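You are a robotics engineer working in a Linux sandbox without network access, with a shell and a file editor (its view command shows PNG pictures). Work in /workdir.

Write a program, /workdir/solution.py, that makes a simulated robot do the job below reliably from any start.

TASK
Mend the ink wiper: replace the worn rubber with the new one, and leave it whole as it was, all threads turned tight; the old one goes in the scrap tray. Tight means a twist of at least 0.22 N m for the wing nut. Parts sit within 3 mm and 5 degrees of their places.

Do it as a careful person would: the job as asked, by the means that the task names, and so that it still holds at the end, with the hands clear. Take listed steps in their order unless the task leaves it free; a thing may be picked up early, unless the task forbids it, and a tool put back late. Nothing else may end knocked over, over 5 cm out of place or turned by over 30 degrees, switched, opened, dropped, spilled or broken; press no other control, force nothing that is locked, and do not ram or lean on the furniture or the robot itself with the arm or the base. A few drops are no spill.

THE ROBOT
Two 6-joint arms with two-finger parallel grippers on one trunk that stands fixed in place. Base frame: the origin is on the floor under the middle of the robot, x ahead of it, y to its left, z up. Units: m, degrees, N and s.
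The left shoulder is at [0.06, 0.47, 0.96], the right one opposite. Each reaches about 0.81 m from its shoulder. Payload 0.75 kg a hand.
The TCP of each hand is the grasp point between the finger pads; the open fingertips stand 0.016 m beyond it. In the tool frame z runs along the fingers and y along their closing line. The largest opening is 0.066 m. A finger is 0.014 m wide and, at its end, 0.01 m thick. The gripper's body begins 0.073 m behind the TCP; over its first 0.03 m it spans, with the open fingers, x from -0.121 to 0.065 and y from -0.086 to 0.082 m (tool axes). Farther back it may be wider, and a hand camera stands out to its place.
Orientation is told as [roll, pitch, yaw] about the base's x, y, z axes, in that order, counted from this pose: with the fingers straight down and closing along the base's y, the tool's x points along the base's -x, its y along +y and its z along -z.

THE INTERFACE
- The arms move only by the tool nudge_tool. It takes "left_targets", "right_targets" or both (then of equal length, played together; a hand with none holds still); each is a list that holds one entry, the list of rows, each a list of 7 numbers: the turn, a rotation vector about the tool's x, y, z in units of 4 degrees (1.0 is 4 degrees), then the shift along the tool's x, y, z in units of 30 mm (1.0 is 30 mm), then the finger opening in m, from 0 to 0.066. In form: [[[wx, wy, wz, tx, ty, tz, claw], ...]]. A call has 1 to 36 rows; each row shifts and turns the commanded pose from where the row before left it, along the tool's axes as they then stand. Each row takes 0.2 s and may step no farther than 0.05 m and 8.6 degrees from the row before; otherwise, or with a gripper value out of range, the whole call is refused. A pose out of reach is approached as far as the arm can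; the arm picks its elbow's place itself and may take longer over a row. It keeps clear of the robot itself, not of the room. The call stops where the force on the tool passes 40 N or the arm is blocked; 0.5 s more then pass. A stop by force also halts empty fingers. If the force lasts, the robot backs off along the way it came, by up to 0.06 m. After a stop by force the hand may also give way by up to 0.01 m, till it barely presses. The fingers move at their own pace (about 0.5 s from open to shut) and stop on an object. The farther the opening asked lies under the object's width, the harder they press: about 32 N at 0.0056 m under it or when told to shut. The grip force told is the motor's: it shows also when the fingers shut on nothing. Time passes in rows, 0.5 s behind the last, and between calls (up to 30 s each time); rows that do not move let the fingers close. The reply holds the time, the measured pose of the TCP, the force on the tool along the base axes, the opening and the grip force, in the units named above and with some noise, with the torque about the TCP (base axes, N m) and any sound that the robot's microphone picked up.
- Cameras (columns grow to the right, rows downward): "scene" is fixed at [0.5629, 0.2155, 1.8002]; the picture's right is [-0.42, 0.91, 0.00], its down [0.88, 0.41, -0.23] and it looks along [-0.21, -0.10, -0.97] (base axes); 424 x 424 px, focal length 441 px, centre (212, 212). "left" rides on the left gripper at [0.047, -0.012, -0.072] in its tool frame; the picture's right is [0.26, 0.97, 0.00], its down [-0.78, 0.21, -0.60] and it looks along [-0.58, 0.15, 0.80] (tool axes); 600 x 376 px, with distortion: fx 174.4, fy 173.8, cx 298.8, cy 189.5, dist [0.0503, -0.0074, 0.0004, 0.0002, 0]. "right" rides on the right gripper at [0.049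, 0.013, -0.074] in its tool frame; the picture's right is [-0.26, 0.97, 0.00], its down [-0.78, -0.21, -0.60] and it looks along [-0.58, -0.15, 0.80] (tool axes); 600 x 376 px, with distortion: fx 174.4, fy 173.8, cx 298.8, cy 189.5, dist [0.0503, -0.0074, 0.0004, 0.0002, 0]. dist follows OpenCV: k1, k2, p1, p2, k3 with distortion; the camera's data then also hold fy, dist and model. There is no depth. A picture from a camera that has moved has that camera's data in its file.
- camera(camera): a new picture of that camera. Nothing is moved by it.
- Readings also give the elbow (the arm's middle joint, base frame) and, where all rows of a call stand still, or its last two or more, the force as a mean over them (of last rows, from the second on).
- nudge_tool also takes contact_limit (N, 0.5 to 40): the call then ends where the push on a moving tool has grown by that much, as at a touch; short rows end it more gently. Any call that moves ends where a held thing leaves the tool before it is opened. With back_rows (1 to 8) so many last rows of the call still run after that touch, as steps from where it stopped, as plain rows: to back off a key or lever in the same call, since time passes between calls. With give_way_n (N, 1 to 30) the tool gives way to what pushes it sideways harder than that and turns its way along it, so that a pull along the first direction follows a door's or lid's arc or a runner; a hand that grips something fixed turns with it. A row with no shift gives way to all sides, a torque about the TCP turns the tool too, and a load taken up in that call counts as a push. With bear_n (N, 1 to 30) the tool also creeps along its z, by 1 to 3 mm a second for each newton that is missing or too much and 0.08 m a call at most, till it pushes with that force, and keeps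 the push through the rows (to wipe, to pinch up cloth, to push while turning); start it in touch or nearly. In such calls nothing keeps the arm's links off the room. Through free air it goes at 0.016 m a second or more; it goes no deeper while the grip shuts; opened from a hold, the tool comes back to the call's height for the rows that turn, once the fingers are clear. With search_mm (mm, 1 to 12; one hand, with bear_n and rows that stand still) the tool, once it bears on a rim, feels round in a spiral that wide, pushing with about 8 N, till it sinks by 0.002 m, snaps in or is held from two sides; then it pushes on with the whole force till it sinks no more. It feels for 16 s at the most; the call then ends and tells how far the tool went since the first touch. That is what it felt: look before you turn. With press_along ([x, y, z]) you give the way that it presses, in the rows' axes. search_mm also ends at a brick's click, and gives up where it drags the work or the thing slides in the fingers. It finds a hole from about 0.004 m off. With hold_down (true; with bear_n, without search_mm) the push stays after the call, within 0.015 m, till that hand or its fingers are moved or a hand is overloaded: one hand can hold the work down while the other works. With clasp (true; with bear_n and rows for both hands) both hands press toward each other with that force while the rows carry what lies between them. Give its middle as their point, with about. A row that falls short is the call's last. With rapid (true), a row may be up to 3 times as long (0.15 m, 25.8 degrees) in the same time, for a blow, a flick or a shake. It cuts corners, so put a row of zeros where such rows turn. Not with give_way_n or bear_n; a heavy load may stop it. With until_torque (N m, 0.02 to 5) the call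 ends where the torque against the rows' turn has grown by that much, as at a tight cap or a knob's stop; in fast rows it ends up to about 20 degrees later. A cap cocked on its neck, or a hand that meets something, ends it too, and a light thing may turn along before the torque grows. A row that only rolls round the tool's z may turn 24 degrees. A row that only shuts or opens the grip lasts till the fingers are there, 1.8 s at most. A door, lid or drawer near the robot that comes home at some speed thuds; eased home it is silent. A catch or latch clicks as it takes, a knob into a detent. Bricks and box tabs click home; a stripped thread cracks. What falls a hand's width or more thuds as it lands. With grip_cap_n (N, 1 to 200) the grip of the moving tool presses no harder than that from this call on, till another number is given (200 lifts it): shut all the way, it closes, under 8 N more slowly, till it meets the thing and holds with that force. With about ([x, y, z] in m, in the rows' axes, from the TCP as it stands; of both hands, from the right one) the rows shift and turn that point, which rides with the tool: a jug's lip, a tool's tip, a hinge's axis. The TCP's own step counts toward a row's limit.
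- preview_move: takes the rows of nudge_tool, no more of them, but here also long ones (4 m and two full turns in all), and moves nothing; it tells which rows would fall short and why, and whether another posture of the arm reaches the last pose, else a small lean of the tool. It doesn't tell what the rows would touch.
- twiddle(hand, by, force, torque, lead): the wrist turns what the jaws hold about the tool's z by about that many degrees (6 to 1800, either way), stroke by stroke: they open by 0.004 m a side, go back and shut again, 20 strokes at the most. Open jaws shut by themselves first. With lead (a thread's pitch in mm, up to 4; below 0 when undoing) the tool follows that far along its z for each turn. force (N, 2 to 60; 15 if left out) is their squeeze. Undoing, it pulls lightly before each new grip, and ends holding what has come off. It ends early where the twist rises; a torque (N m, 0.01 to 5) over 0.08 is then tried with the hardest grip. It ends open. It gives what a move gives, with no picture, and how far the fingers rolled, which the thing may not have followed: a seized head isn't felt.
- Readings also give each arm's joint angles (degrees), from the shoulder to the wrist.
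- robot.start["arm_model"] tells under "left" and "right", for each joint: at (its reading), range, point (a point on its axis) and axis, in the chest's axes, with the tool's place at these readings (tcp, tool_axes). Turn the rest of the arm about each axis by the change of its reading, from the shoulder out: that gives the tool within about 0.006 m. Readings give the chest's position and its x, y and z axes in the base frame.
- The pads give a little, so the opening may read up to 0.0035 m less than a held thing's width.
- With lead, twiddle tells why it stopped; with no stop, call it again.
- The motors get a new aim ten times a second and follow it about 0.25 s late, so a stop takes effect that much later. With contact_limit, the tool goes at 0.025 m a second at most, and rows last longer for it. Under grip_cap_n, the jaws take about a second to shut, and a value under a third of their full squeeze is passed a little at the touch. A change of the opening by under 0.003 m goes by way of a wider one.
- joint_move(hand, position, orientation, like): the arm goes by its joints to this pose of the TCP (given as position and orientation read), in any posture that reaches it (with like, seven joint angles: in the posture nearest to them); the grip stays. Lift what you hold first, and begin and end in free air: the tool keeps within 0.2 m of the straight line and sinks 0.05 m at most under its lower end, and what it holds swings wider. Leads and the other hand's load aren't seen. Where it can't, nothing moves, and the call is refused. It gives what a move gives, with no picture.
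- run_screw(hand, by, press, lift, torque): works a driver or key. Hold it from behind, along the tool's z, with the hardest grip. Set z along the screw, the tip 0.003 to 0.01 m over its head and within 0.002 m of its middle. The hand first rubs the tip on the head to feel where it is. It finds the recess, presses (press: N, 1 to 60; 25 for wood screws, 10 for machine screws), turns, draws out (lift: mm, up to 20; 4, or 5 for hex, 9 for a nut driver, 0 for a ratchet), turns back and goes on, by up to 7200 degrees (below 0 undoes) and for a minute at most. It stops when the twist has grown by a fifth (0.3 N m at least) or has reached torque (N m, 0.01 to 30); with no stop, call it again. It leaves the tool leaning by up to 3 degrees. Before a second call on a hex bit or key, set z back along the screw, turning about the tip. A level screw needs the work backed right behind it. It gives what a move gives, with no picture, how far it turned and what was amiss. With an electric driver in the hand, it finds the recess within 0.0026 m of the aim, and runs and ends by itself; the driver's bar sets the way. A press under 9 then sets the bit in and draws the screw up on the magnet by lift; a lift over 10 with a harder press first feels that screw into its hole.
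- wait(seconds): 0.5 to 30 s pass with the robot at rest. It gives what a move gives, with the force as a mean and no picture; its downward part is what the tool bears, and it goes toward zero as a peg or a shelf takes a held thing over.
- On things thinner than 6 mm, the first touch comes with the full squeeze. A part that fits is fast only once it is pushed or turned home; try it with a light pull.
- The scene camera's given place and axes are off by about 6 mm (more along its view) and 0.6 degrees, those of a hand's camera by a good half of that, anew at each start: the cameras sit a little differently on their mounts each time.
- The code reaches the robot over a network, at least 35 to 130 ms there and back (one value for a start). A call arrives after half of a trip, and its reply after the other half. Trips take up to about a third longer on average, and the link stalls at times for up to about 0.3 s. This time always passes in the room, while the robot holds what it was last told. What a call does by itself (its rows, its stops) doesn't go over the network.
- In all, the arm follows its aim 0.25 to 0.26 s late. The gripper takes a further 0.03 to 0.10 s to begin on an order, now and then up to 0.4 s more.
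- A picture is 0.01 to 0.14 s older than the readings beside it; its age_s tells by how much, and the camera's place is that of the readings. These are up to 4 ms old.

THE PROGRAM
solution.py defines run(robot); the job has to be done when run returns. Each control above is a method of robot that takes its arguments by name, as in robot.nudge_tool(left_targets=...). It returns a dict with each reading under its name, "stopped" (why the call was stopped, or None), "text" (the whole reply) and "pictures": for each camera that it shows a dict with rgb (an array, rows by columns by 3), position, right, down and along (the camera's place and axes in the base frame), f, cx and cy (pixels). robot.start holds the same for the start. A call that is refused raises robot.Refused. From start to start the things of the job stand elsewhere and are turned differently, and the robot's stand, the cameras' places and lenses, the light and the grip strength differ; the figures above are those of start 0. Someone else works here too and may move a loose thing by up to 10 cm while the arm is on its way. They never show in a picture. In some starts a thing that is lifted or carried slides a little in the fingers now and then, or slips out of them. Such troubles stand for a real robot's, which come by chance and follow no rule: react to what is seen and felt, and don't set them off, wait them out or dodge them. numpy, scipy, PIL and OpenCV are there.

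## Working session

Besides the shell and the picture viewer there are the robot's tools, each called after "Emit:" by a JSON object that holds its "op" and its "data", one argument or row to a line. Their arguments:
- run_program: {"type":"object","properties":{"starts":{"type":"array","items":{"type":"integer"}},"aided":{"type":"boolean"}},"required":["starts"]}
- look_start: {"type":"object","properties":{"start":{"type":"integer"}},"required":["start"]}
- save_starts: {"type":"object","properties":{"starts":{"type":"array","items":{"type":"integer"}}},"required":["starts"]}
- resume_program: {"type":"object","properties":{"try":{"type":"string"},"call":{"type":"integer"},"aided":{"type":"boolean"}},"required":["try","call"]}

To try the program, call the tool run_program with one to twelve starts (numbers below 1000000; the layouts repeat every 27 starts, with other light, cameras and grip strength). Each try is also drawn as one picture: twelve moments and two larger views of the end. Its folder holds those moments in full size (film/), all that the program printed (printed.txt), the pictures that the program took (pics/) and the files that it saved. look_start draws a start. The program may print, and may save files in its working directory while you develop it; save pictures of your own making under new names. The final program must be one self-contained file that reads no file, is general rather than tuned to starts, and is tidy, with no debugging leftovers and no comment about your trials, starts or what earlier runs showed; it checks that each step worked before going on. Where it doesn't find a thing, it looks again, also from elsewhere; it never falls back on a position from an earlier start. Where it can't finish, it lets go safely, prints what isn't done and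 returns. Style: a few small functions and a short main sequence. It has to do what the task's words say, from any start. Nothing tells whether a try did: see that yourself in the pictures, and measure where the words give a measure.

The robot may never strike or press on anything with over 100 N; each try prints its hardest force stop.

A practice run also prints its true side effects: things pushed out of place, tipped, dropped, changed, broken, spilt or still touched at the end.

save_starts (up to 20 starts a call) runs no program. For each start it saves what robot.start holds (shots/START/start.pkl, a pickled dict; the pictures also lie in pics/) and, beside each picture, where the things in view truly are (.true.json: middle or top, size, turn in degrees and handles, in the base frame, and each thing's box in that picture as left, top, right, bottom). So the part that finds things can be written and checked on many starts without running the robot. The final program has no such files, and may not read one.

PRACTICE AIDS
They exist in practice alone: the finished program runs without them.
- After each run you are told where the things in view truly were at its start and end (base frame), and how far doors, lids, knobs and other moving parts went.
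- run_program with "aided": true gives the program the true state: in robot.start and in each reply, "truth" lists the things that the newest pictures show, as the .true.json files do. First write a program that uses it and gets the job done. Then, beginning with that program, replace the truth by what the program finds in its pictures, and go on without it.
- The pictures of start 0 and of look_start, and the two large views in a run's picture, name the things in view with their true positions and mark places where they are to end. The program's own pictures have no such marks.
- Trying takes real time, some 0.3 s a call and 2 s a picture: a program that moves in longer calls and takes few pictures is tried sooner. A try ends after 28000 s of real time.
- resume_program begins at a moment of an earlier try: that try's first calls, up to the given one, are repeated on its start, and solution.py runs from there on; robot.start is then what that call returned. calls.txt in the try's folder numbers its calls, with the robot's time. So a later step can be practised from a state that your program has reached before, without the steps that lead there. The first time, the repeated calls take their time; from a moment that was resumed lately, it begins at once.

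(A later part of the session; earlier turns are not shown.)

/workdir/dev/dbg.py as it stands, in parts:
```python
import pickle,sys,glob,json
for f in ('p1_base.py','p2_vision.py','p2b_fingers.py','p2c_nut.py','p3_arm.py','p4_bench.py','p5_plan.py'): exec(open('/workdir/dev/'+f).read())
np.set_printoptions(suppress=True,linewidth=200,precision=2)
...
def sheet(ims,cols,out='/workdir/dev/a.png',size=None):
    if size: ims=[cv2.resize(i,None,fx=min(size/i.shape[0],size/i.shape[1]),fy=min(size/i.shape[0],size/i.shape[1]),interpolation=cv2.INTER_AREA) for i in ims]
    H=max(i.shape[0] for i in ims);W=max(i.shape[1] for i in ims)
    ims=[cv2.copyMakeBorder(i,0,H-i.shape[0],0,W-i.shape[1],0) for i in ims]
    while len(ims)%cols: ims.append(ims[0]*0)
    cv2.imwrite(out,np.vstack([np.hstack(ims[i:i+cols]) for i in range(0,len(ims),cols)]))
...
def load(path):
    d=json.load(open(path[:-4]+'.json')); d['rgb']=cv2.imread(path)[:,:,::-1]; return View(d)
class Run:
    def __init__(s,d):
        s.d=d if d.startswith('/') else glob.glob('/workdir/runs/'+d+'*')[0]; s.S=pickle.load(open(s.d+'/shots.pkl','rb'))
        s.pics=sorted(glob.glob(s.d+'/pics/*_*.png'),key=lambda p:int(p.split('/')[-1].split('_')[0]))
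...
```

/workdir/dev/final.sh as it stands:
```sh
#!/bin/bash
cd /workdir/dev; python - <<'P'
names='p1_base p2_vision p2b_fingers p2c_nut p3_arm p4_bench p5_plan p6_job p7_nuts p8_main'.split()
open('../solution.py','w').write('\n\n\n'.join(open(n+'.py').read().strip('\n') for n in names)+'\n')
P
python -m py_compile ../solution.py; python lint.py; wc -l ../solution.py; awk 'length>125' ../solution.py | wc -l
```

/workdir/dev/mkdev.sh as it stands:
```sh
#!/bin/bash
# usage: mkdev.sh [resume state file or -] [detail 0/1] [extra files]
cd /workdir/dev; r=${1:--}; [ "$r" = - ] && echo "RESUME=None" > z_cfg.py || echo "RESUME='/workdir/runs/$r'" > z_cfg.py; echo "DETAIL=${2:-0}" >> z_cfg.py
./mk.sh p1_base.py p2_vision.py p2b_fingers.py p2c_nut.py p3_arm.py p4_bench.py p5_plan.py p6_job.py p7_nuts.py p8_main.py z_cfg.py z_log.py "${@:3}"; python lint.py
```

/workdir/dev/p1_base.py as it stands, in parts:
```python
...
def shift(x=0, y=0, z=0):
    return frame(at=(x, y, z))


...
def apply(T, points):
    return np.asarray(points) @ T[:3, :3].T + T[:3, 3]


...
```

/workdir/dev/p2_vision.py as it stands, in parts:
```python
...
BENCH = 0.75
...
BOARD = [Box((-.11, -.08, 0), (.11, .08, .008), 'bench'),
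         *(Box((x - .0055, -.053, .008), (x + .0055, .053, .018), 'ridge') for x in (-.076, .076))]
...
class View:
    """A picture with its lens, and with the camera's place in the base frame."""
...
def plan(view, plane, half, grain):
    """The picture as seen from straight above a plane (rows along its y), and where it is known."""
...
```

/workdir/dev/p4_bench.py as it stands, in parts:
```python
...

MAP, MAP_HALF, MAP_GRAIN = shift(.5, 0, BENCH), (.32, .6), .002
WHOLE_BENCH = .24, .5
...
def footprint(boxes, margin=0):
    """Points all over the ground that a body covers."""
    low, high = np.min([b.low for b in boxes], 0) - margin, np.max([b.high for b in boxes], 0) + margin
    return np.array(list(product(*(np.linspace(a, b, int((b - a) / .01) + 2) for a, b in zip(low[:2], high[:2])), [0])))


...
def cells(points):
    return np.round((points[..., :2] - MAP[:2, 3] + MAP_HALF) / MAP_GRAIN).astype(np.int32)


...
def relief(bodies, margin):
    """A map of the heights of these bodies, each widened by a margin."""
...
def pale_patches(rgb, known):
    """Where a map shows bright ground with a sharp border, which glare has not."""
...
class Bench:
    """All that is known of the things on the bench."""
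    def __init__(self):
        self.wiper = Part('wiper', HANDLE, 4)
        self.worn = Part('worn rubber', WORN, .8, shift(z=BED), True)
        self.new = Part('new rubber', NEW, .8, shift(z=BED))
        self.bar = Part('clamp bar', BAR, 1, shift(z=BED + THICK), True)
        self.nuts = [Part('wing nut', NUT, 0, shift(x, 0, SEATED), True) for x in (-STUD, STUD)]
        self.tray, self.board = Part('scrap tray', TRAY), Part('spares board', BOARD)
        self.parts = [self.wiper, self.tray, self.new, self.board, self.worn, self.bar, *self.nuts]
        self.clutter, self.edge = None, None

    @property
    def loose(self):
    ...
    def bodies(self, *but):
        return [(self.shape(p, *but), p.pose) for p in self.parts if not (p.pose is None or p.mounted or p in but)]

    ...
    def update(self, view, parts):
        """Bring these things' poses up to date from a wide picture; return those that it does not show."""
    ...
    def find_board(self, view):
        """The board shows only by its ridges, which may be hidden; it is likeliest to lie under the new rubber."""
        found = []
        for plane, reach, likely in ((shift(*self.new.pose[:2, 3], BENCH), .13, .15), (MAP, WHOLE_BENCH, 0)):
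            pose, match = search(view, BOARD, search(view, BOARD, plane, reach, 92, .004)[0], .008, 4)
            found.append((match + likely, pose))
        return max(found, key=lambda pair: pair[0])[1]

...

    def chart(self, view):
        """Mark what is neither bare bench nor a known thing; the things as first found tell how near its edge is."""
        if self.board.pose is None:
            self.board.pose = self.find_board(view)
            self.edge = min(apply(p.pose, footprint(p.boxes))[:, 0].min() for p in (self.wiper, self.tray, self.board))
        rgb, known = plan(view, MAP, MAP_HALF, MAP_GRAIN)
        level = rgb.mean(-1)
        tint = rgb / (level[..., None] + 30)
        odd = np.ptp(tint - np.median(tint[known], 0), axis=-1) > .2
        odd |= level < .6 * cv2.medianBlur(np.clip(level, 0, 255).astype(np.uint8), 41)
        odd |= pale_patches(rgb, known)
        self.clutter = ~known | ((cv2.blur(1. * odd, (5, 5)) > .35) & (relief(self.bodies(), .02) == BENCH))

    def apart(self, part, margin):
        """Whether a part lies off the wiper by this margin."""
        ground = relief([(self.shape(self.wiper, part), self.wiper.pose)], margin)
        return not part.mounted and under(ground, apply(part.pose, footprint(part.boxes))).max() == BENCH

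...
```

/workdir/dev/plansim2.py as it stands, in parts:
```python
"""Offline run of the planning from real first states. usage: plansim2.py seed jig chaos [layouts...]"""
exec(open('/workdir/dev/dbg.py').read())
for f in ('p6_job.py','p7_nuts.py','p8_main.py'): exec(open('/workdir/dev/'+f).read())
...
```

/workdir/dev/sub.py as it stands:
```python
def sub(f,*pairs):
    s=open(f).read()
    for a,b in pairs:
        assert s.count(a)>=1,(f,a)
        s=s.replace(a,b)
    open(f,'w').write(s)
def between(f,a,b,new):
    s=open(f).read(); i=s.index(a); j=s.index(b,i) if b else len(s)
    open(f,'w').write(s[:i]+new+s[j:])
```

Emit:
{"op": "run_program", "data": {
  "starts": [275,306,304,273,315,329,271,280],
  "aided": true
}}

```text
start 275: the program ran to its end; ended at 47 s after 35 calls; force stops 0; side effects: none; picture: runs/038_start275/film.png
truly, at the start (base frame, m): wiper handle middle [0.568, 0.133, 0.767], turned -88.0 degrees; new rubber middle [0.444, 0.167, 0.754], turned 103.0 degrees; clamp bar middle [0.545, 0.132, 0.772], turned -88.0 degrees; wing nut middle [0.543, 0.187, 0.785], turned -88.0 degrees; wing nut middle [0.547, 0.078, 0.785], turned -88.0 degrees; worn rubber middle [0.533, 0.132, 0.764], turned -88.0 degrees; tray top [0.515, -0.12, 0.754], turned -95.0 degrees; scrap tray middle [0.515, -0.12, 0.765], turned -95.0 degrees; spares board middle [0.487, 0.402, 0.759], turned -93.0 degrees
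truly, at the end (base frame, m): wiper handle middle [0.568, 0.133, 0.767], turned -88.0 degrees; new rubber middle [0.444, 0.167, 0.754], turned 103.0 degrees; clamp bar middle [0.545, 0.132, 0.772], turned -88.0 degrees; wing nut middle [0.543, 0.187, 0.785], turned -88.0 degrees; wing nut middle [0.547, 0.078, 0.785], turned -88.0 degrees; worn rubber middle [0.533, 0.132, 0.764], turned -88.0 degrees; tray top [0.515, -0.12, 0.754], turned -95.0 degrees; cardboard sheet middle [0.475, -0.44, 0.752], turned -90.0 degrees; spares board middle [0.487, 0.402, 0.759], turned -93.0 degrees; masking tape wad middle [0.532, -0.415, 0.758], turned -115.0 degrees; bottle cap middle [0.654, -0.453, 0.89], turned -162.0 degrees; rubber band middle [0.586, -0.463, 0.752], turned -90.0 degrees; masking tape wad middle [0.594, -0.479, 0.759], turned -138.0 degrees; cardboard disc middle [0.583, -0.41, 0.751], turned -90.0 degrees

start 306: the program ran to its end; ended at 46 s after 35 calls; force stops 0; side effects: none; picture: runs/038_start306/film.png
truly, at the start (base frame, m): wiper handle middle [0.522, 0.055, 0.767], turned -130.0 degrees; new rubber middle [0.591, 0.28, 0.768], turned 166.0 degrees; clamp bar middle [0.503, 0.07, 0.772], turned -130.0 degrees; wing nut middle [0.539, 0.113, 0.785], turned -130.0 degrees; wing nut middle [0.468, 0.028, 0.785], turned -130.0 degrees; worn rubber middle [0.495, 0.077, 0.764], turned -130.0 degrees; tray top [0.578, -0.169, 0.754], turned -104.0 degrees; scrap tray middle [0.578, -0.169, 0.765], turned -104.0 degrees; rubber band middle [0.609, -0.331, 0.751], turned -90.0 degrees; spares board middle [0.551, 0.331, 0.759], turned -87.0 degrees
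truly, at the end (base frame, m): wiper handle middle [0.522, 0.055, 0.767], turned -130.0 degrees; new rubber middle [0.591, 0.28, 0.768], turned 166.0 degrees; clamp bar middle [0.503, 0.07, 0.772], turned -130.0 degrees; wing nut middle [0.539, 0.113, 0.785], turned -130.0 degrees; wing nut middle [0.468, 0.028, 0.785], turned -130.0 degrees; worn rubber middle [0.495, 0.077, 0.764], turned -130.0 degrees; tray top [0.578, -0.169, 0.754], turned -104.0 degrees; cardboard sheet middle [0.525, -0.49, 0.752], turned -90.0 degrees; spares board middle [0.551, 0.331, 0.759], turned -87.0 degrees

start 304: the program ran to its end; ended at 45 s after 35 calls; force stops 0; side effects: none; picture: runs/038_start304/film.png
truly, at the start (base frame, m): wiper handle middle [0.503, 0.075, 0.767], turned -103.0 degrees; new rubber middle [0.51, 0.34, 0.77], turned 22.0 degrees; clamp bar middle [0.48, 0.08, 0.772], turned -103.0 degrees; wing nut middle [0.492, 0.134, 0.785], turned -103.0 degrees; wing nut middle [0.467, 0.027, 0.785], turned -103.0 degrees; worn rubber middle [0.468, 0.083, 0.764], turned -103.0 degrees; tray top [0.59, -0.094, 0.754], turned -89.0 degrees; scrap tray middle [0.59, -0.094, 0.765], turned -89.0 degrees; spares board middle [0.549, 0.382, 0.759], turned -107.0 degrees; rubber band middle [0.609, -0.281, 0.751], turned -90.0 degrees
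truly, at the end (base frame, m): wiper handle middle [0.503, 0.075, 0.767], turned -103.0 degrees; new rubber middle [0.51, 0.34, 0.77], turned 22.0 degrees; clamp bar middle [0.48, 0.08, 0.772], turned -103.0 degrees; wing nut middle [0.492, 0.134, 0.785], turned -103.0 degrees; wing nut middle [0.467, 0.027, 0.785], turned -103.0 degrees; worn rubber middle [0.468, 0.083, 0.764], turned -103.0 degrees; tray top [0.59, -0.094, 0.754], turned -89.0 degrees; cardboard sheet middle [0.525, -0.44, 0.752], turned -90.0 degrees; spares board middle [0.549, 0.382, 0.759], turned -107.0 degrees; masking tape wad middle [0.582, -0.415, 0.758], turned -115.0 degrees

start 273: the program ran to its end; ended at 45 s after 35 calls; force stops 0; side effects: none; picture: runs/038_start273/film.png
truly, at the start (base frame, m): wiper handle middle [0.406, 0.033, 0.767], turned -75.0 degrees; new rubber middle [0.418, 0.33, 0.772], turned -117.0 degrees; clamp bar middle [0.383, 0.027, 0.772], turned -75.0 degrees; wing nut middle [0.369, 0.08, 0.785], turned -75.0 degrees; wing nut middle [0.397, -0.026, 0.785], turned -75.0 degrees; worn rubber middle [0.372, 0.024, 0.764], turned -75.0 degrees; tray top [0.43, -0.169, 0.754], turned -77.0 degrees; scrap tray middle [0.43, -0.169, 0.765], turned -77.0 degrees; spares board middle [0.405, 0.332, 0.759], turned -85.0 degrees; rubber band middle [0.458, -0.331, 0.751], turned -90.0 degrees; cord offcut middle [0.511, -0.332, 0.752]; jar lid middle [0.564, -0.376, 0.813], turned -90.0 degrees; rubber band middle [0.489, -0.4, 0.755], turned -90.0 degrees; rubber band middle [0.482, -0.401, 0.752], turned -90.0 degrees; rubber band middle [0.488, -0.399, 0.751], turned -90.0 degrees; rubber band middle [0.48, -0.405, 0.754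], turned -90.0 degrees
truly, at the end (base frame, m): wiper handle middle [0.406, 0.033, 0.767], turned -75.0 degrees; new rubber middle [0.418, 0.33, 0.772], turned -117.0 degrees; clamp bar middle [0.383, 0.027, 0.772], turned -75.0 degrees; wing nut middle [0.369, 0.08, 0.785], turned -75.0 degrees; wing nut middle [0.397, -0.026, 0.785], turned -75.0 degrees; worn rubber middle [0.372, 0.024, 0.764], turned -75.0 degrees; tray top [0.43, -0.169, 0.754], turned -77.0 degrees; cardboard sheet middle [0.375, -0.49, 0.752], turned -90.0 degrees; masking tape wad middle [0.432, -0.465, 0.758], turned -115.0 degrees; cardboard disc middle [0.483, -0.46, 0.751], turned -90.0 degrees; spares board middle [0.405, 0.332, 0.759], turned -85.0 degrees; rubber band middle [0.48, -0.405, 0.754], turned -90.0 degrees; rubber band middle [0.482, -0.401, 0.752], turned -90.0 degrees; rubber band middle [0.489, -0.4, 0.755], turned -90.0 degrees; rubber band middle [0.488, -0.399, 0.751], turned -90.0 degrees; cloth scrap middle [0.526, 0.508, 0.751]

start 315: the program ran to its end; ended at 45 s after 35 calls; force stops 0; side effects: none; picture: runs/038_start315/film.png
truly, at the start (base frame, m): wiper handle middle [0.426, -0.118, 0.767], turned -103.0 degrees; new rubber middle [0.372, 0.15, 0.769], turned -117.0 degrees; clamp bar middle [0.403, -0.113, 0.772], turned -103.0 degrees; wing nut middle [0.415, -0.059, 0.785], turned -103.0 degrees; wing nut middle [0.391, -0.166, 0.785], turned -103.0 degrees; worn rubber middle [0.392, -0.11, 0.764], turned -103.0 degrees; tray top [0.399, -0.327, 0.754], turned -73.0 degrees; spares board middle [0.404, 0.185, 0.759], turned -96.0 degrees; scrap tray middle [0.399, -0.327, 0.765], turned -73.0 degrees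; foam offcut middle [0.635, 0.194, 0.752]; rubber band middle [0.458, -0.481, 0.751], turned -90.0 degrees; flowered cloth middle [0.643, 0.261, 0.753]; cord offcut middle [0.511, -0.482, 0.752]; cloth scrap middle [0.526, 0.358, 0.751]; jar lid middle [0.564, -0.526, 0.813], turned -90.0 degrees
truly, at the end (base frame, m): wiper handle middle [0.426, -0.118, 0.767], turned -103.0 degrees; new rubber middle [0.372, 0.15, 0.769], turned -117.0 degrees; clamp bar middle [0.403, -0.113, 0.772], turned -103.0 degrees; wing nut middle [0.415, -0.059, 0.785], turned -103.0 degrees; wing nut middle [0.391, -0.166, 0.785], turned -103.0 degrees; worn rubber middle [0.392, -0.11, 0.764], turned -103.0 degrees; tray top [0.399, -0.327, 0.754], turned -73.0 degrees; cardboard sheet middle [0.375, -0.64, 0.752], turned -90.0 degrees; rubber band middle [0.458, -0.481, 0.751], turned -90.0 degrees; bottle cap middle [0.554, -0.653, 0.89], turned -162.0 degrees; rubber band middle [0.482, -0.551, 0.752], turned -90.0 degrees; rubber band middle [0.489, -0.55, 0.755], turned -90.0 degrees; rubber band middle [0.488, -0.549, 0.751], turned -90.0 degrees; scrap tray middle [0.399, -0.327, 0.765], turned -73.0 degrees; jar lid middle [0.564, -0.526, 0.813], turned -90.0 degrees; cord offcut middle [0.511, -0.482, 0.752]

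start 329: the program ran to its end; ended at 45 s after 35 calls; force stops 0; side effects: none; picture: runs/038_start329/film.png
truly, at the start (base frame, m): wiper handle middle [0.568, 0.133, 0.767], turned -88.0 degrees; new rubber middle [0.444, 0.167, 0.754], turned 103.0 degrees; clamp bar middle [0.545, 0.132, 0.772], turned -88.0 degrees; wing nut middle [0.543, 0.187, 0.785], turned -88.0 degrees; wing nut middle [0.547, 0.078, 0.785], turned -88.0 degrees; worn rubber middle [0.533, 0.132, 0.764], turned -88.0 degrees; tray top [0.515, -0.12, 0.754], turned -95.0 degrees; scrap tray middle [0.515, -0.12, 0.765], turned -95.0 degrees; spares board middle [0.487, 0.402, 0.759], turned -93.0 degrees; rubber band middle [0.559, -0.281, 0.751], turned -90.0 degrees; cord offcut middle [0.611, -0.282, 0.752]; rubber band middle [0.58, -0.355, 0.754], turned -90.0 degrees; rubber band middle [0.582, -0.351, 0.752], turned -90.0 degrees; rubber band middle [0.588, -0.349, 0.751], turned -90.0 degrees; rubber band middle [0.589, -0.35, 0.755], turned -90.0 degrees; jar lid middle [0.664, -0.326, 0.813], turned -90.0 degrees
truly, at the end (base frame, m): wiper handle middle [0.568, 0.133, 0.767], turned -88.0 degrees; new rubber middle [0.444, 0.167, 0.754], turned 103.0 degrees; clamp bar middle [0.545, 0.132, 0.772], turned -88.0 degrees; wing nut middle [0.543, 0.187, 0.785], turned -88.0 degrees; wing nut middle [0.547, 0.078, 0.785], turned -88.0 degrees; worn rubber middle [0.533, 0.132, 0.764], turned -88.0 degrees; tray top [0.515, -0.12, 0.754], turned -95.0 degrees; cardboard sheet middle [0.475, -0.44, 0.752], turned -90.0 degrees; spares board middle [0.487, 0.402, 0.759], turned -93.0 degrees; masking tape wad middle [0.532, -0.415, 0.758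], turned -115.0 degrees; bottle cap middle [0.654, -0.453, 0.89], turned -162.0 degrees; cardboard disc middle [0.583, -0.41, 0.751], turned -90.0 degrees; rubber band middle [0.58, -0.355, 0.754], turned -90.0 degrees; rubber band middle [0.582, -0.351, 0.752], turned -90.0 degrees

start 271: the program ran to its end; ended at 46 s after 35 calls; force stops 0; side effects: none; picture: runs/038_start271/film.png
truly, at the start (base frame, m): wiper handle middle [0.432, 0.018, 0.767], turned -35.0 degrees; new rubber middle [0.289, 0.233, 0.769], turned -122.0 degrees; clamp bar middle [0.418, -0.002, 0.772], turned -35.0 degrees; wing nut middle [0.373, 0.03, 0.785], turned -35.0 degrees; wing nut middle [0.463, -0.033, 0.785], turned -35.0 degrees; worn rubber middle [0.412, -0.011, 0.764], turned -35.0 degrees; tray top [0.351, -0.257, 0.754], turned -104.0 degrees; scrap tray middle [0.351, -0.257, 0.765], turned -104.0 degrees; spares board middle [0.333, 0.253, 0.759], turned -103.0 degrees; rubber band middle [0.408, -0.431, 0.751], turned -90.0 degrees; foam offcut middle [0.585, 0.244, 0.752]; flowered cloth middle [0.593, 0.312, 0.753]; jar lid middle [0.514, -0.476, 0.813], turned -90.0 degrees
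truly, at the end (base frame, m): wiper handle middle [0.432, 0.018, 0.767], turned -35.0 degrees; new rubber middle [0.289, 0.233, 0.769], turned -122.0 degrees; clamp bar middle [0.418, -0.002, 0.772], turned -35.0 degrees; wing nut middle [0.373, 0.03, 0.785], turned -35.0 degrees; wing nut middle [0.463, -0.033, 0.785], turned -35.0 degrees; worn rubber middle [0.412, -0.011, 0.764], turned -35.0 degrees; tray top [0.351, -0.257, 0.754], turned -104.0 degrees; cardboard sheet middle [0.325, -0.59, 0.752], turned -90.0 degrees; rubber band middle [0.43, -0.505, 0.754], turned -90.0 degrees; rubber band middle [0.408, -0.431, 0.751], turned -90.0 degrees; rubber band middle [0.432, -0.501, 0.752], turned -90.0 degrees; rubber band middle [0.439, -0.5, 0.755], turned -90.0 degrees; rubber band middle [0.438, -0.499, 0.751], turned -90.0 degrees; cord offcut middle [0.461, -0.432, 0.752]; cloth scrap middle [0.476, 0.408, 0.751]; spares board middle [0.333, 0.253, 0.759], turned -103.0 degrees

start 280: the program ran to its end; ended at 44 s after 35 calls; force stops 0; side effects: none; picture: runs/038_start280/film.png
truly, at the start (base frame, m): wiper handle middle [0.404, 0.165, 0.767], turned -93.0 degrees; new rubber middle [0.384, 0.393, 0.768], turned 83.0 degrees; clamp bar middle [0.381, 0.166, 0.772], turned -93.0 degrees; wing nut middle [0.383, 0.221, 0.785], turned -93.0 degrees; wing nut middle [0.378, 0.111, 0.785], turned -93.0 degrees; worn rubber middle [0.369, 0.167, 0.764], turned -93.0 degrees; tray top [0.465, -0.055, 0.754], turned -84.0 degrees; scrap tray middle [0.465, -0.055, 0.765], turned -84.0 degrees; spares board middle [0.452, 0.407, 0.759], turned -78.0 degrees; cloth scrap middle [0.576, 0.558, 0.751]; rubber band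 middle [0.509, -0.281, 0.751], turned -90.0 degrees; flowered cloth middle [0.693, 0.461, 0.753]; foam offcut middle [0.685, 0.394, 0.752]
truly, at the end (base frame, m): wiper handle middle [0.404, 0.165, 0.767], turned -93.0 degrees; new rubber middle [0.384, 0.393, 0.768], turned 83.0 degrees; clamp bar middle [0.381, 0.166, 0.772], turned -93.0 degrees; wing nut middle [0.383, 0.221, 0.785], turned -93.0 degrees; wing nut middle [0.378, 0.111, 0.785], turned -93.0 degrees; worn rubber middle [0.369, 0.167, 0.764], turned -93.0 degrees; tray top [0.465, -0.055, 0.754], turned -84.0 degrees; cardboard sheet middle [0.425, -0.44, 0.752], turned -90.0 degrees; spares board middle [0.452, 0.407, 0.759], turned -78.0 degrees; masking tape wad middle [0.482, -0.415, 0.758], turned -115.0 degrees; bottle cap middle [0.604, -0.453, 0.89], turned -162.0 degrees; cardboard disc middle [0.533, -0.41, 0.751], turned -90.0 degrees; ink bottle middle [0.604, -0.453, 0.822], turned -162.0 degrees; cloth scrap middle [0.576, 0.558, 0.751]; rubber band middle [0.53, -0.355, 0.754], turned -90.0 degrees; rubber band middle [0.532, -0.351, 0.752], turned -90.0 degrees
```

```bash
cd /workdir/dev; python - <<'P'
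from sub import *
sub('p4_bench.py',("shift(.5, 0, BENCH), (.32, .6), .002","shift(.5, 0, BENCH), (.32, .75), .002"))
between('p4_bench.py','    def chart(self, view):','    def apart(','''    def cluttered(self, view, unseen):
        """A map of what is neither bare bench nor a known thing; where the picture does not reach, as given."""
        rgb, known = plan(view, MAP, MAP_HALF, MAP_GRAIN)
        level = rgb.mean(-1)
        tint = rgb / (level[..., None] + 30)
        odd = np.ptp(tint - np.median(tint[known], 0), axis=-1) > .2
        odd |= level < .6 * cv2.medianBlur(np.clip(level, 0, 255).astype(np.uint8), 41)
        odd |= pale_patches(rgb, known)
        odd = cv2.blur(1. * (odd & known), (5, 5)) > .35
        return np.where(known, odd & (relief(self.bodies(), .02) == BENCH), unseen)

    def chart(self, view):
        """Map the clutter from the scene picture; the things as first found tell how near the bench's edge is."""
        if self.board.pose is None:
            self.board.pose = self.find_board(view)
            self.edge = min(apply(p.pose, footprint(p.boxes))[:, 0].min() for p in (self.wiper, self.tray, self.board))
        self.clutter = self.cluttered(view, self.outskirts)

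''')
sub('p4_bench.py',("        self.clutter, self.edge = None, None\n","        self.clutter, self.edge = None, None\n        self.outskirts = True  # the clutter beyond the scene picture\n"))
P
cat > an97.py <<'P'
exec(open('/workdir/dev/dbg.py').read())
def V(d): v=View.__new__(View); v.__dict__.update(d); return v
ims=[]
for r in sys.argv[1:]:
    S=pickle.load(open(glob.glob('/workdir/runs/'+r)[0]+'/views.pkl','rb')); b=Bench()
    for p,dd in zip(b.parts,S['parts']): p.__dict__.update(dd)
    b.edge=S['edge']
    for v in (S['views'][0],S['views'][1]):
        v=V(v); c=b.cluttered(v,True); rgb,known=plan(v,MAP,MAP_HALF,MAP_GRAIN)
        im=np.clip(rgb[:,:,::-1],0,255).astype(np.uint8).copy(); im[~known]//=2
        cv2.drawContours(im,cv2.findContours(c.astype(np.uint8),1,1)[0],-1,(255,0,255),1)
        cv2.drawContours(im,cv2.findContours((relief(b.bodies(),0)>BENCH).astype(np.uint8),1,1)[0],-1,(255,255,0),1)
        im[:,cells(np.array([b.edge,0,0]))[0]]=(0,255,255)
        im=np.ascontiguousarray(np.rot90(im[::-1],1))[:,:420]; cv2.putText(im,r[-8:],(5,20),0,.6,(0,255,255),2); ims.append(im)
sheet(ims,4)
P
python an97.py 038_start{275,306,304,273,315,329,271,280}
```

```text
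(no output)
```

View /workdir/dev/a.png

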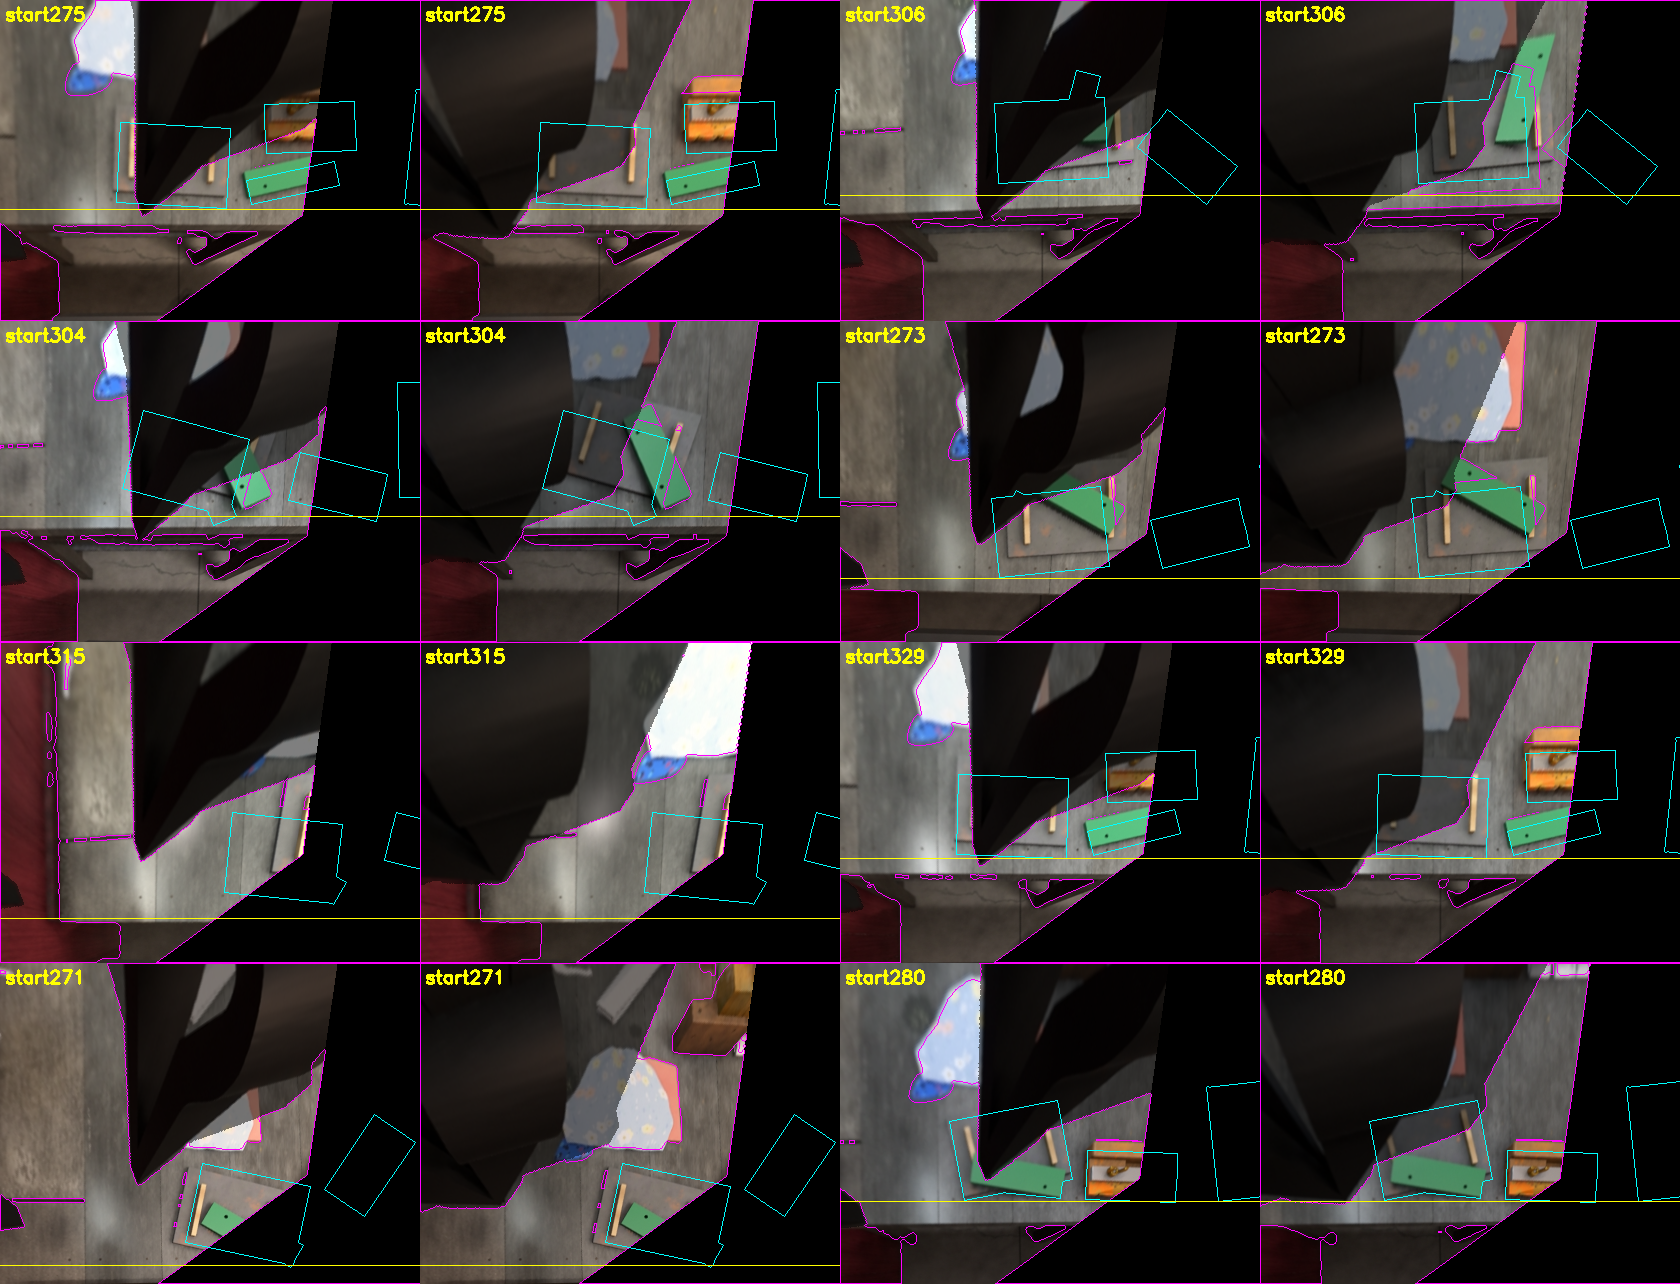

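```bash
cd /workdir/dev; cp old/v36/p4_bench.py p4_bench.py; python - <<'P'
from sub import *
sub('p4_bench.py',("""        self.clutter = ~known | ((cv2.blur(1. * odd, (5, 5)) > .35) & (relief(self.bodies(), .02) == BENCH))
""","""        self.clutter = (cv2.blur(1. * odd, (5, 5)) > .35) & (relief(self.bodies(), .02) == BENCH)
        self.clutter |= ~known & (relief([(BOARD, self.board.pose)], 0) == BENCH)
"""))
P
./final.sh; export OMP_NUM_THREADS=1; (timeout 400 python plansim2.py 1 0.004 0.1 5 7 9 > s1.txt 2>&1 &); timeout 400 python plansim2.py 0 0 0 > s0.txt 2>&1; sleep 2; cut -c1-200 s0.txt | head -24; echo; awk '{print $2,$3}' s1.txt | sort | uniq -c; grep FAIL s1.txt | cut -c1-400
```

```text
undefined set()
unused [] []
1911 ../solution.py
0
0_0 L5 GOOD 0 14 W:l0.4(114,24) Ul0.1 Ul0.3 bar:l0.4 old:l1.1 new:l0.0S bar:l0.4S nut:l0.0Sl0.1 nut:l0.0Sl0.5 old:l1.4 old:r1.1 W:l0.4(114,24) OK home 4,0 [27s]
0_2 L7 GOOD 0 14 Ul0.0 W:l1.1(32,16) W:l0.4(14,8) Ul1.6 bar:l0.8 old:r1.1 new:l0.0S bar:l0.8S nut:l0.0Sl0.0 W:l0.4(40,0) nut:l0.0Sl0.0 W:l0.4(63,8) OK home 6,1 [12s]
0_16 L3 GOOD 0 10 Ul0.0 Ur0.0 bar:l0.0 old:r0.4 new:l0.0S bar:l0.0S nut:l0.0Sl0.0 nut:r0.0Sr0.0 OK home 0,0 [14s]
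0_17 L21 GOOD 0 12 W:r0.4(89,16) Ul0.0 Ur0.0 bar:r0.0 old:r0.0 new:l0.4S bar:r0.3S nut:l0.0Sl0.1 nut:r0.0Sr0.0 W:r0.4(89,16) OK home 6,1 [15s]
0_18 L24 GOOD 0 12 W:l0.4(108,0) Ul0.0 Ur0.0 bar:l0.0 old:r0.0 new:l0.0S bar:l0.3S nut:l0.0Sl0.0 nut:r0.0Sr0.0 W:l0.4(108,0) OK home 1,0 [17s]
0_19 L25 GOOD 0 12 W:l0.4(139,32) Ul0.0 Ur0.0 bar:l0.0 old:r0.4 new:l0.0S bar:l0.0S nut:l0.0Sl0.0 nut:r0.0Sr0.0 W:l0.4(139,32) OK home 4,2 [19s]
0_20 L26 GOOD 0 12 W:r0.0(120,48) Ur0.0 Ur0.0 bar:r0.0 old:r0.0 new:r0.8S bar:r0.0S nut:r0.0Sr0.0 nut:r0.0Sr0.0 W:r0.0(120,48) OK home 5,1 [18s]
0_21 L0 GOOD 0 12 W:l0.4(89,0) Ul0.0 Ur0.0 bar:l0.0 old:r0.0 new:l0.0S bar:l0.0S nut:l0.0Sl0.0 nut:r0.0Sr0.0 W:l0.4(89,0) OK home 3,2 [19s]
0_22 L2 GOOD 0 13 new:l1.4 W:l0.8(85,0) Ul0.0 Ur0.0 bar:l0.4 old:r0.0 new:l0.0S bar:l0.3S nut:l0.0Sl0.0 nut:r0.0Sr0.0 W:l0.8(85,0) OK home 2,3 [14s]
0_23 L5 GOOD 0 14 W:l0.4(114,32) Ul0.6 Ul0.3 bar:l0.8 old:l1.1 new:l0.0S bar:l0.4S nut:l0.0Sl0.4 nut:l0.0Sl0.6 old:l1.1 old:r1.1 W:l0.4(114,32) OK home 3,1 [28s]
0_24 L6 GOOD 0 12 W:l0.0(72,0) Ul0.0 Ur0.0 bar:l0.0 old:r0.0 new:l0.0S bar:l0.0S nut:l0.0Sl0.0 nut:r0.0Sr0.0 W:l0.0(72,0) OK home 4,0 [31s]
0_25 L8 GOOD 0 11 Ur0.2 Ur0.0 bar:r0.0 old:r0.0 new:l0.3 new:r0.0S bar:r0.0S nut:r0.0Sr0.3 nut:r0.0Sr0.0 OK home 0,0 [13s]
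0_26 L9 GOOD 0 15 W:l3.4(57,24) Ul0.0 Ul0.7 bar:l1.1 W:l0.8(41,16) old:r1.1 W:l0.8(41,0) new:l0.0S bar:l1.1S nut:l0.0Sl0.0 nut:l0.0Sl0.8 W:l0.4(58,32) W:l3.4(14,8) OK home 2,1 [14s]
0_27 L11 GOOD 0 12 W:l0.4(122,16) Ul0.0 Ur0.0 bar:l0.0 old:r0.4 new:l0.0S bar:l0.0S nut:l0.0Sl0.0 nut:r0.0Sr0.0 W:l0.4(122,16) OK home 3,1 [15s]
0_28 L12 GOOD 0 11 Ur0.0 Ur0.0 bar:r0.0 old:r0.0 new:r1.8 new:r0.0S bar:r0.0S nut:r0.0Sr0.0 nut:r0.0Sr0.0 OK home 0,0 [21s]
0_29 L15 GOOD 0 12 W:r0.4(103,0) Ul0.0 Ur0.0 bar:l0.4 old:r0.0 new:l0.0S bar:l0.0S nut:l0.0Sl0.0 nut:r0.0Sr0.0 W:r0.0(103,0) OK home 3,2 [20s]
0_30 L18 GOOD 0 11 Ur0.0 Ur0.0 bar:r0.0 old:r0.0 new:l0.6 new:r0.0S bar:r0.0S nut:r0.0Sr0.0 nut:r0.0Sr0.0 OK home 0,0 [12s]
0_31 L26 GOOD 0 14 W:r0.0(122,48) Ur0.0 Ur0.0 W:r0.0(51,0) bar:r0.0 old:r0.0 new:r0.8S bar:r0.0S nut:r0.0Sr0.0 nut:r0.0Sr0.0 W:r0.0(120,48) W:r0.0(50,0) OK home 2,0 [21s]
0_32 L5 GOOD 0 14 W:l0.4(114,24) Ul0.0 Ul0.0 bar:l0.4 old:l1.1 new:l0.0S bar:l0.4S nut:l0.0Sl0.0 nut:l0.0Sl0.3 old:l1.4 old:r1.1 W:l0.4(104,24) OK home 6,3 [18s]
0_33 L7 GOOD 0 12 W:l0.0(32,8) Ul0.0 Ul1.6 bar:l1.1 old:r1.1 new:l0.0S bar:l1.1S nut:l0.0Sl0.0 nut:l0.0Sl0.7 W:l0.0(32,8) OK home 3,3 [10s]
0_34 L11 GOOD 0 12 W:l0.8(125,16) Ul0.0 Ur0.0 bar:l0.0 old:r0.4 new:l0.0S bar:l0.0S nut:l0.0Sl0.0 nut:r0.0Sr0.2 W:l0.8(125,16) OK home 4,2 [14s]
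0_35 L13 GOOD 0 12 W:l0.0(51,8) Ul0.0 Ul0.1 bar:l0.0 old:r0.8 new:l0.0S bar:l0.0S nut:l0.0Sl0.0 nut:l0.0Sl0.2 W:l0.0(51,8) OK home 2,1 [12s]
0_36 L19 GOOD 0 10 Ul0.0 Ul0.0 bar:l0.0 old:r1.1 new:l0.0S bar:l0.0S nut:l0.0Sl0.0 nut:l0.0Sl0.0 OK home 0,0 [12s]

      3 L5 GOOD
      4 L7 GOOD
      2 L9 GOOD
```

```bash
cd /workdir/dev; mkdir -p old/v37; cp p[0-9]*_*.py old/v37/; ./mkdev.sh
```

```text
undefined set()
unused [] []
```

Emit:
{"op": "run_program", "data": {
  "starts": [306,275,383,385,387,410,414,412],
  "aided": true
}}

```text
start 306: the program ran to its end; ended at 1779 s after 1544 calls; force stops 0; side effects: none; picture: runs/039_start306/film.png
truly, at the start (base frame, m): wiper handle middle [0.522, 0.055, 0.767], turned -130.0 degrees; new rubber middle [0.591, 0.28, 0.768], turned 166.0 degrees; clamp bar middle [0.503, 0.07, 0.772], turned -130.0 degrees; wing nut middle [0.539, 0.113, 0.785], turned -130.0 degrees; wing nut middle [0.468, 0.028, 0.785], turned -130.0 degrees; worn rubber middle [0.495, 0.077, 0.764], turned -130.0 degrees; tray top [0.578, -0.169, 0.754], turned -104.0 degrees; scrap tray middle [0.578, -0.169, 0.765], turned -104.0 degrees; rubber band middle [0.609, -0.331, 0.751], turned -90.0 degrees; spares board middle [0.551, 0.331, 0.759], turned -87.0 degrees
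truly, at the end (base frame, m): wiper handle middle [0.523, 0.062, 0.767], turned -112.0 degrees; new rubber middle [0.491, 0.075, 0.764], turned -112.0 degrees; clamp bar middle [0.501, 0.071, 0.772], turned -112.0 degrees; wing nut middle [0.522, 0.122, 0.785], turned 60.0 degrees; wing nut middle [0.48, 0.02, 0.785], turned 18.0 degrees; worn rubber middle [0.577, -0.173, 0.758], turned 166.0 degrees; tray top [0.578, -0.17, 0.754], turned -104.0 degrees; cardboard sheet middle [0.525, -0.49, 0.752], turned -90.0 degrees; masking tape wad middle [0.582, -0.465, 0.758], turned -115.0 degrees; spares board middle [0.551, 0.333, 0.759], turned -87.0 degrees
Beginning again: the left arm was stopped: stopped in row 5 (left hand): the held thing left the tool; the commanded pose is now the measured one
Beginning again: there is no way to move the new rubber
The wiper is mended.

start 275: the program ran to its end; ended at 2046 s after 1772 calls; force stops 0; side effects: none; picture: runs/039_start275/film.png
truly, at the start (base frame, m): wiper handle middle [0.568, 0.133, 0.767], turned -88.0 degrees; new rubber middle [0.444, 0.167, 0.754], turned 103.0 degrees; clamp bar middle [0.545, 0.132, 0.772], turned -88.0 degrees; wing nut middle [0.543, 0.187, 0.785], turned -88.0 degrees; wing nut middle [0.547, 0.078, 0.785], turned -88.0 degrees; worn rubber middle [0.533, 0.132, 0.764], turned -88.0 degrees; tray top [0.515, -0.12, 0.754], turned -95.0 degrees; scrap tray middle [0.515, -0.12, 0.765], turned -95.0 degrees; spares board middle [0.487, 0.402, 0.759], turned -93.0 degrees
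truly, at the end (base frame, m): wiper handle middle [0.562, 0.137, 0.767], turned -77.0 degrees; new rubber middle [0.528, 0.129, 0.764], turned -77.0 degrees; clamp bar middle [0.539, 0.131, 0.772], turned -77.0 degrees; wing nut middle [0.526, 0.186, 0.785], turned -90.0 degrees; wing nut middle [0.551, 0.079, 0.785], turned 78.0 degrees; worn rubber middle [0.518, -0.119, 0.758], turned 175.0 degrees; tray top [0.515, -0.12, 0.754], turned -95.0 degrees; cardboard sheet middle [0.475, -0.44, 0.752], turned -90.0 degrees; spares board middle [0.486, 0.402, 0.759], turned -93.0 degrees; masking tape wad middle [0.594, -0.479, 0.759], turned -138.0 degrees
Beginning again: there is no way to move the worn rubber
The wiper is mended.

start 383: the program ran to its end; ended at 1875 s after 1598 calls; force stops 0; side effects: none; picture: runs/039_start383/film.png
truly, at the start (base frame, m): wiper handle middle [0.568, 0.133, 0.767], turned -88.0 degrees; new rubber middle [0.444, 0.166, 0.754], turned 103.0 degrees; clamp bar middle [0.545, 0.132, 0.772], turned -88.0 degrees; wing nut middle [0.543, 0.187, 0.785], turned -88.0 degrees; wing nut middle [0.547, 0.077, 0.785], turned -88.0 degrees; worn rubber middle [0.533, 0.132, 0.764], turned -88.0 degrees; tray top [0.515, -0.12, 0.754], turned -95.0 degrees; scrap tray middle [0.515, -0.12, 0.765], turned -95.0 degrees; spares board middle [0.487, 0.402, 0.759], turned -93.0 degrees; rubber band middle [0.559, -0.281, 0.751], turned -90.0 degrees; cord offcut middle [0.611, -0.282, 0.752]; foam offcut middle [0.735, 0.394, 0.752]; flowered cloth middle [0.743, 0.461, 0.753]; rubber band middle [0.58, -0.355, 0.754], turned -90.0 degrees; rubber band middle [0.582, -0.351, 0.752], turned -90.0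 degrees; rubber band middle [0.588, -0.349, 0.751], turned -90.0 degrees
truly, at the end (base frame, m): wiper handle middle [0.563, 0.131, 0.767], turned -86.0 degrees; new rubber middle [0.528, 0.128, 0.764], turned -86.0 degrees; clamp bar middle [0.541, 0.129, 0.772], turned -86.0 degrees; wing nut middle [0.536, 0.184, 0.785], turned -137.0 degrees; wing nut middle [0.544, 0.074, 0.785], turned -96.0 degrees; worn rubber middle [0.521, -0.116, 0.758], turned 175.0 degrees; tray top [0.515, -0.12, 0.754], turned -95.0 degrees; cardboard sheet middle [0.475, -0.44, 0.752], turned -90.0 degrees; spares board middle [0.487, 0.402, 0.759], turned -93.0 degrees; masking tape wad middle [0.532, -0.415, 0.758], turned -115.0 degrees; masking tape wad middle [0.594, -0.479, 0.759], turned -138.0 degrees; cardboard disc middle [0.583, -0.41, 0.751], turned -90.0 degrees; rubber band middle [0.58, -0.355, 0.754], turned -90.0 degrees; ink bottle middle [0.654, -0.453, 0.822], turned -162.0 degrees; rubber band middle [0.582, -0.351, 0.752], turned -90.0 degrees; rubber band middle [0.589, -0.35, 0.755], turned -90.0 degrees
The wiper is mended.

start 385: the program ran to its end; ended at 1625 s after 1507 calls; force stops 0; side effects: none; picture: runs/039_start385/film.png
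truly, at the start (base frame, m): wiper handle middle [0.503, 0.075, 0.767], turned -103.0 degrees; new rubber middle [0.51, 0.34, 0.77], turned 22.0 degrees; clamp bar middle [0.48, 0.08, 0.772], turned -103.0 degrees; wing nut middle [0.492, 0.134, 0.785], turned -103.0 degrees; wing nut middle [0.467, 0.027, 0.785], turned -103.0 degrees; worn rubber middle [0.468, 0.083, 0.764], turned -103.0 degrees; tray top [0.59, -0.094, 0.754], turned -89.0 degrees; scrap tray middle [0.59, -0.094, 0.765], turned -89.0 degrees; spares board middle [0.549, 0.382, 0.759], turned -107.0 degrees; rubber band middle [0.609, -0.281, 0.751], turned -90.0 degrees; cord offcut middle [0.661, -0.282, 0.752]
truly, at the end (base frame, m): wiper handle middle [0.501, 0.077, 0.767], turned -99.0 degrees; new rubber middle [0.466, 0.084, 0.764], turned -100.0 degrees; clamp bar middle [0.478, 0.082, 0.772], turned -100.0 degrees; wing nut middle [0.487, 0.135, 0.785], turned 83.0 degrees; wing nut middle [0.469, 0.027, 0.785], turned 129.0 degrees; worn rubber middle [0.587, -0.094, 0.758], turned -172.0 degrees; tray top [0.59, -0.094, 0.754], turned -89.0 degrees; cardboard sheet middle [0.525, -0.44, 0.752], turned -90.0 degrees; spares board middle [0.549, 0.382, 0.759], turned -107.0 degrees
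The wiper is mended.

start 387: the program ran to its end; ended at 1788 s after 1559 calls; force stops 0; side effects: none; picture: runs/039_start387/film.png
truly, at the start (base frame, m): wiper handle middle [0.522, 0.055, 0.767], turned -130.0 degrees; new rubber middle [0.591, 0.28, 0.768], turned 166.0 degrees; clamp bar middle [0.503, 0.07, 0.772], turned -130.0 degrees; wing nut middle [0.539, 0.112, 0.785], turned -130.0 degrees; wing nut middle [0.468, 0.028, 0.785], turned -130.0 degrees; worn rubber middle [0.495, 0.077, 0.764], turned -130.0 degrees; tray top [0.578, -0.169, 0.754], turned -104.0 degrees; scrap tray middle [0.578, -0.169, 0.765], turned -104.0 degrees; spares board middle [0.551, 0.331, 0.759], turned -87.0 degrees
truly, at the end (base frame, m): wiper handle middle [0.524, 0.054, 0.767], turned -115.0 degrees; new rubber middle [0.492, 0.07, 0.764], turned -115.0 degrees; clamp bar middle [0.503, 0.064, 0.772], turned -115.0 degrees; wing nut middle [0.526, 0.114, 0.785], turned 52.0 degrees; wing nut middle [0.48, 0.014, 0.785], turned 50.0 degrees; worn rubber middle [0.579, -0.173, 0.758], turned 165.0 degrees; tray top [0.579, -0.168, 0.754], turned -104.0 degrees; cardboard sheet middle [0.525, -0.49, 0.752], turned -90.0 degrees; masking tape wad middle [0.582, -0.465, 0.758], turned -115.0 degrees; spares board middle [0.551, 0.33, 0.759], turned -87.0 degrees
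Beginning again: the left arm was stopped: stopped in row 1 (left hand): the held thing left the tool; the commanded pose is now the measured one
Beginning again: the wiper is not where it was
Beginning again: the left arm was stopped: stopped in row 2 (left hand): the held thing left the tool; the commanded pose is now the measured one
The wiper is mended.

start 410: the program ran to its end; ended at 1752 s after 1548 calls; force stops 0; side effects: none; picture: runs/039_start410/film.png
truly, at the start (base frame, m): wiper handle middle [0.568, 0.133, 0.767], turned -88.0 degrees; new rubber middle [0.444, 0.166, 0.754], turned 103.0 degrees; clamp bar middle [0.545, 0.132, 0.772], turned -88.0 degrees; wing nut middle [0.543, 0.187, 0.785], turned -88.0 degrees; wing nut middle [0.547, 0.077, 0.785], turned -88.0 degrees; worn rubber middle [0.533, 0.132, 0.764], turned -88.0 degrees; tray top [0.515, -0.12, 0.754], turned -95.0 degrees; scrap tray middle [0.515, -0.12, 0.765], turned -95.0 degrees; spares board middle [0.487, 0.402, 0.759], turned -93.0 degrees; rubber band middle [0.559, -0.281, 0.751], turned -90.0 degrees; cord offcut middle [0.611, -0.282, 0.752]
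truly, at the end (base frame, m): wiper handle middle [0.568, 0.131, 0.767], turned -85.0 degrees; new rubber middle [0.533, 0.128, 0.764], turned -85.0 degrees; clamp bar middle [0.545, 0.129, 0.772], turned -85.0 degrees; wing nut middle [0.54, 0.184, 0.785], turned -135.0 degrees; wing nut middle [0.549, 0.075, 0.785], turned -150.0 degrees; worn rubber middle [0.518, -0.117, 0.758], turned 176.0 degrees; tray top [0.515, -0.12, 0.754], turned -95.0 degrees; cardboard sheet middle [0.475, -0.44, 0.752], turned -90.0 degrees; spares board middle [0.482, 0.406, 0.759], turned -94.0 degrees; masking tape wad middle [0.594, -0.479, 0.759], turned -138.0 degrees
Beginning again: the right arm was stopped: stopped in row 5 (right hand): the held thing left the tool; the commanded pose is now the measured one
The wiper is mended.

start 414: the program ran to its end; ended at 1711 s after 1427 calls; force stops 0; side effects: none; picture: runs/039_start414/film.png
truly, at the start (base frame, m): wiper handle middle [0.522, 0.055, 0.767], turned -130.0 degrees; new rubber middle [0.591, 0.28, 0.768], turned 166.0 degrees; clamp bar middle [0.503, 0.07, 0.772], turned -130.0 degrees; wing nut middle [0.539, 0.112, 0.785], turned -130.0 degrees; wing nut middle [0.468, 0.028, 0.785], turned -130.0 degrees; worn rubber middle [0.495, 0.077, 0.764], turned -130.0 degrees; tray top [0.578, -0.169, 0.754], turned -104.0 degrees; spares board middle [0.551, 0.331, 0.759], turned -87.0 degrees; scrap tray middle [0.578, -0.169, 0.765], turned -104.0 degrees
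truly, at the end (base frame, m): wiper handle middle [0.514, 0.061, 0.767], turned -122.0 degrees; new rubber middle [0.484, 0.08, 0.764], turned -122.0 degrees; clamp bar middle [0.494, 0.074, 0.772], turned -122.0 degrees; wing nut middle [0.523, 0.12, 0.785], turned 54.0 degrees; wing nut middle [0.465, 0.027, 0.785], turned -142.0 degrees; worn rubber middle [0.577, -0.173, 0.758], turned 172.0 degrees; tray top [0.578, -0.17, 0.754], turned -103.0 degrees; cardboard sheet middle [0.525, -0.49, 0.752], turned -90.0 degrees; masking tape wad middle [0.582, -0.465, 0.758], turned -115.0 degrees; spares board middle [0.552, 0.331, 0.759], turned -87.0 degrees
Beginning again: there is no way to move the new rubber
The wiper is mended.

start 412: the program ran to its end; ended at 1891 s after 1626 calls; force stops 0; side effects: none; picture: runs/039_start412/film.png
truly, at the start (base frame, m): wiper handle middle [0.503, 0.075, 0.767], turned -103.0 degrees; new rubber middle [0.51, 0.34, 0.77], turned 22.0 degrees; clamp bar middle [0.48, 0.08, 0.772], turned -103.0 degrees; wing nut middle [0.492, 0.134, 0.785], turned -103.0 degrees; wing nut middle [0.467, 0.027, 0.785], turned -103.0 degrees; worn rubber middle [0.468, 0.083, 0.764], turned -103.0 degrees; tray top [0.59, -0.094, 0.754], turned -89.0 degrees; scrap tray middle [0.59, -0.094, 0.765], turned -89.0 degrees; spares board middle [0.549, 0.382, 0.759], turned -107.0 degrees; rubber band middle [0.609, -0.281, 0.751], turned -90.0 degrees
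truly, at the end (base frame, m): wiper handle middle [0.506, 0.077, 0.767], turned -99.0 degrees; new rubber middle [0.472, 0.083, 0.764], turned -99.0 degrees; clamp bar middle [0.483, 0.081, 0.772], turned -99.0 degrees; wing nut middle [0.491, 0.135, 0.785], turned -94.0 degrees; wing nut middle [0.474, 0.027, 0.785], turned -24.0 degrees; worn rubber middle [0.59, -0.094, 0.758], turned -173.0 degrees; tray top [0.59, -0.094, 0.754], turned -89.0 degrees; cardboard sheet middle [0.525, -0.44, 0.752], turned -90.0 degrees; spares board middle [0.549, 0.382, 0.759], turned -107.0 degrees
Beginning again: the clamp bar does not sit in the fingers as it should
Beginning again: the left arm was stopped: stopped in row 1 (left hand): the held thing left the tool; the commanded pose is now the measured one
The wiper is mended.
```

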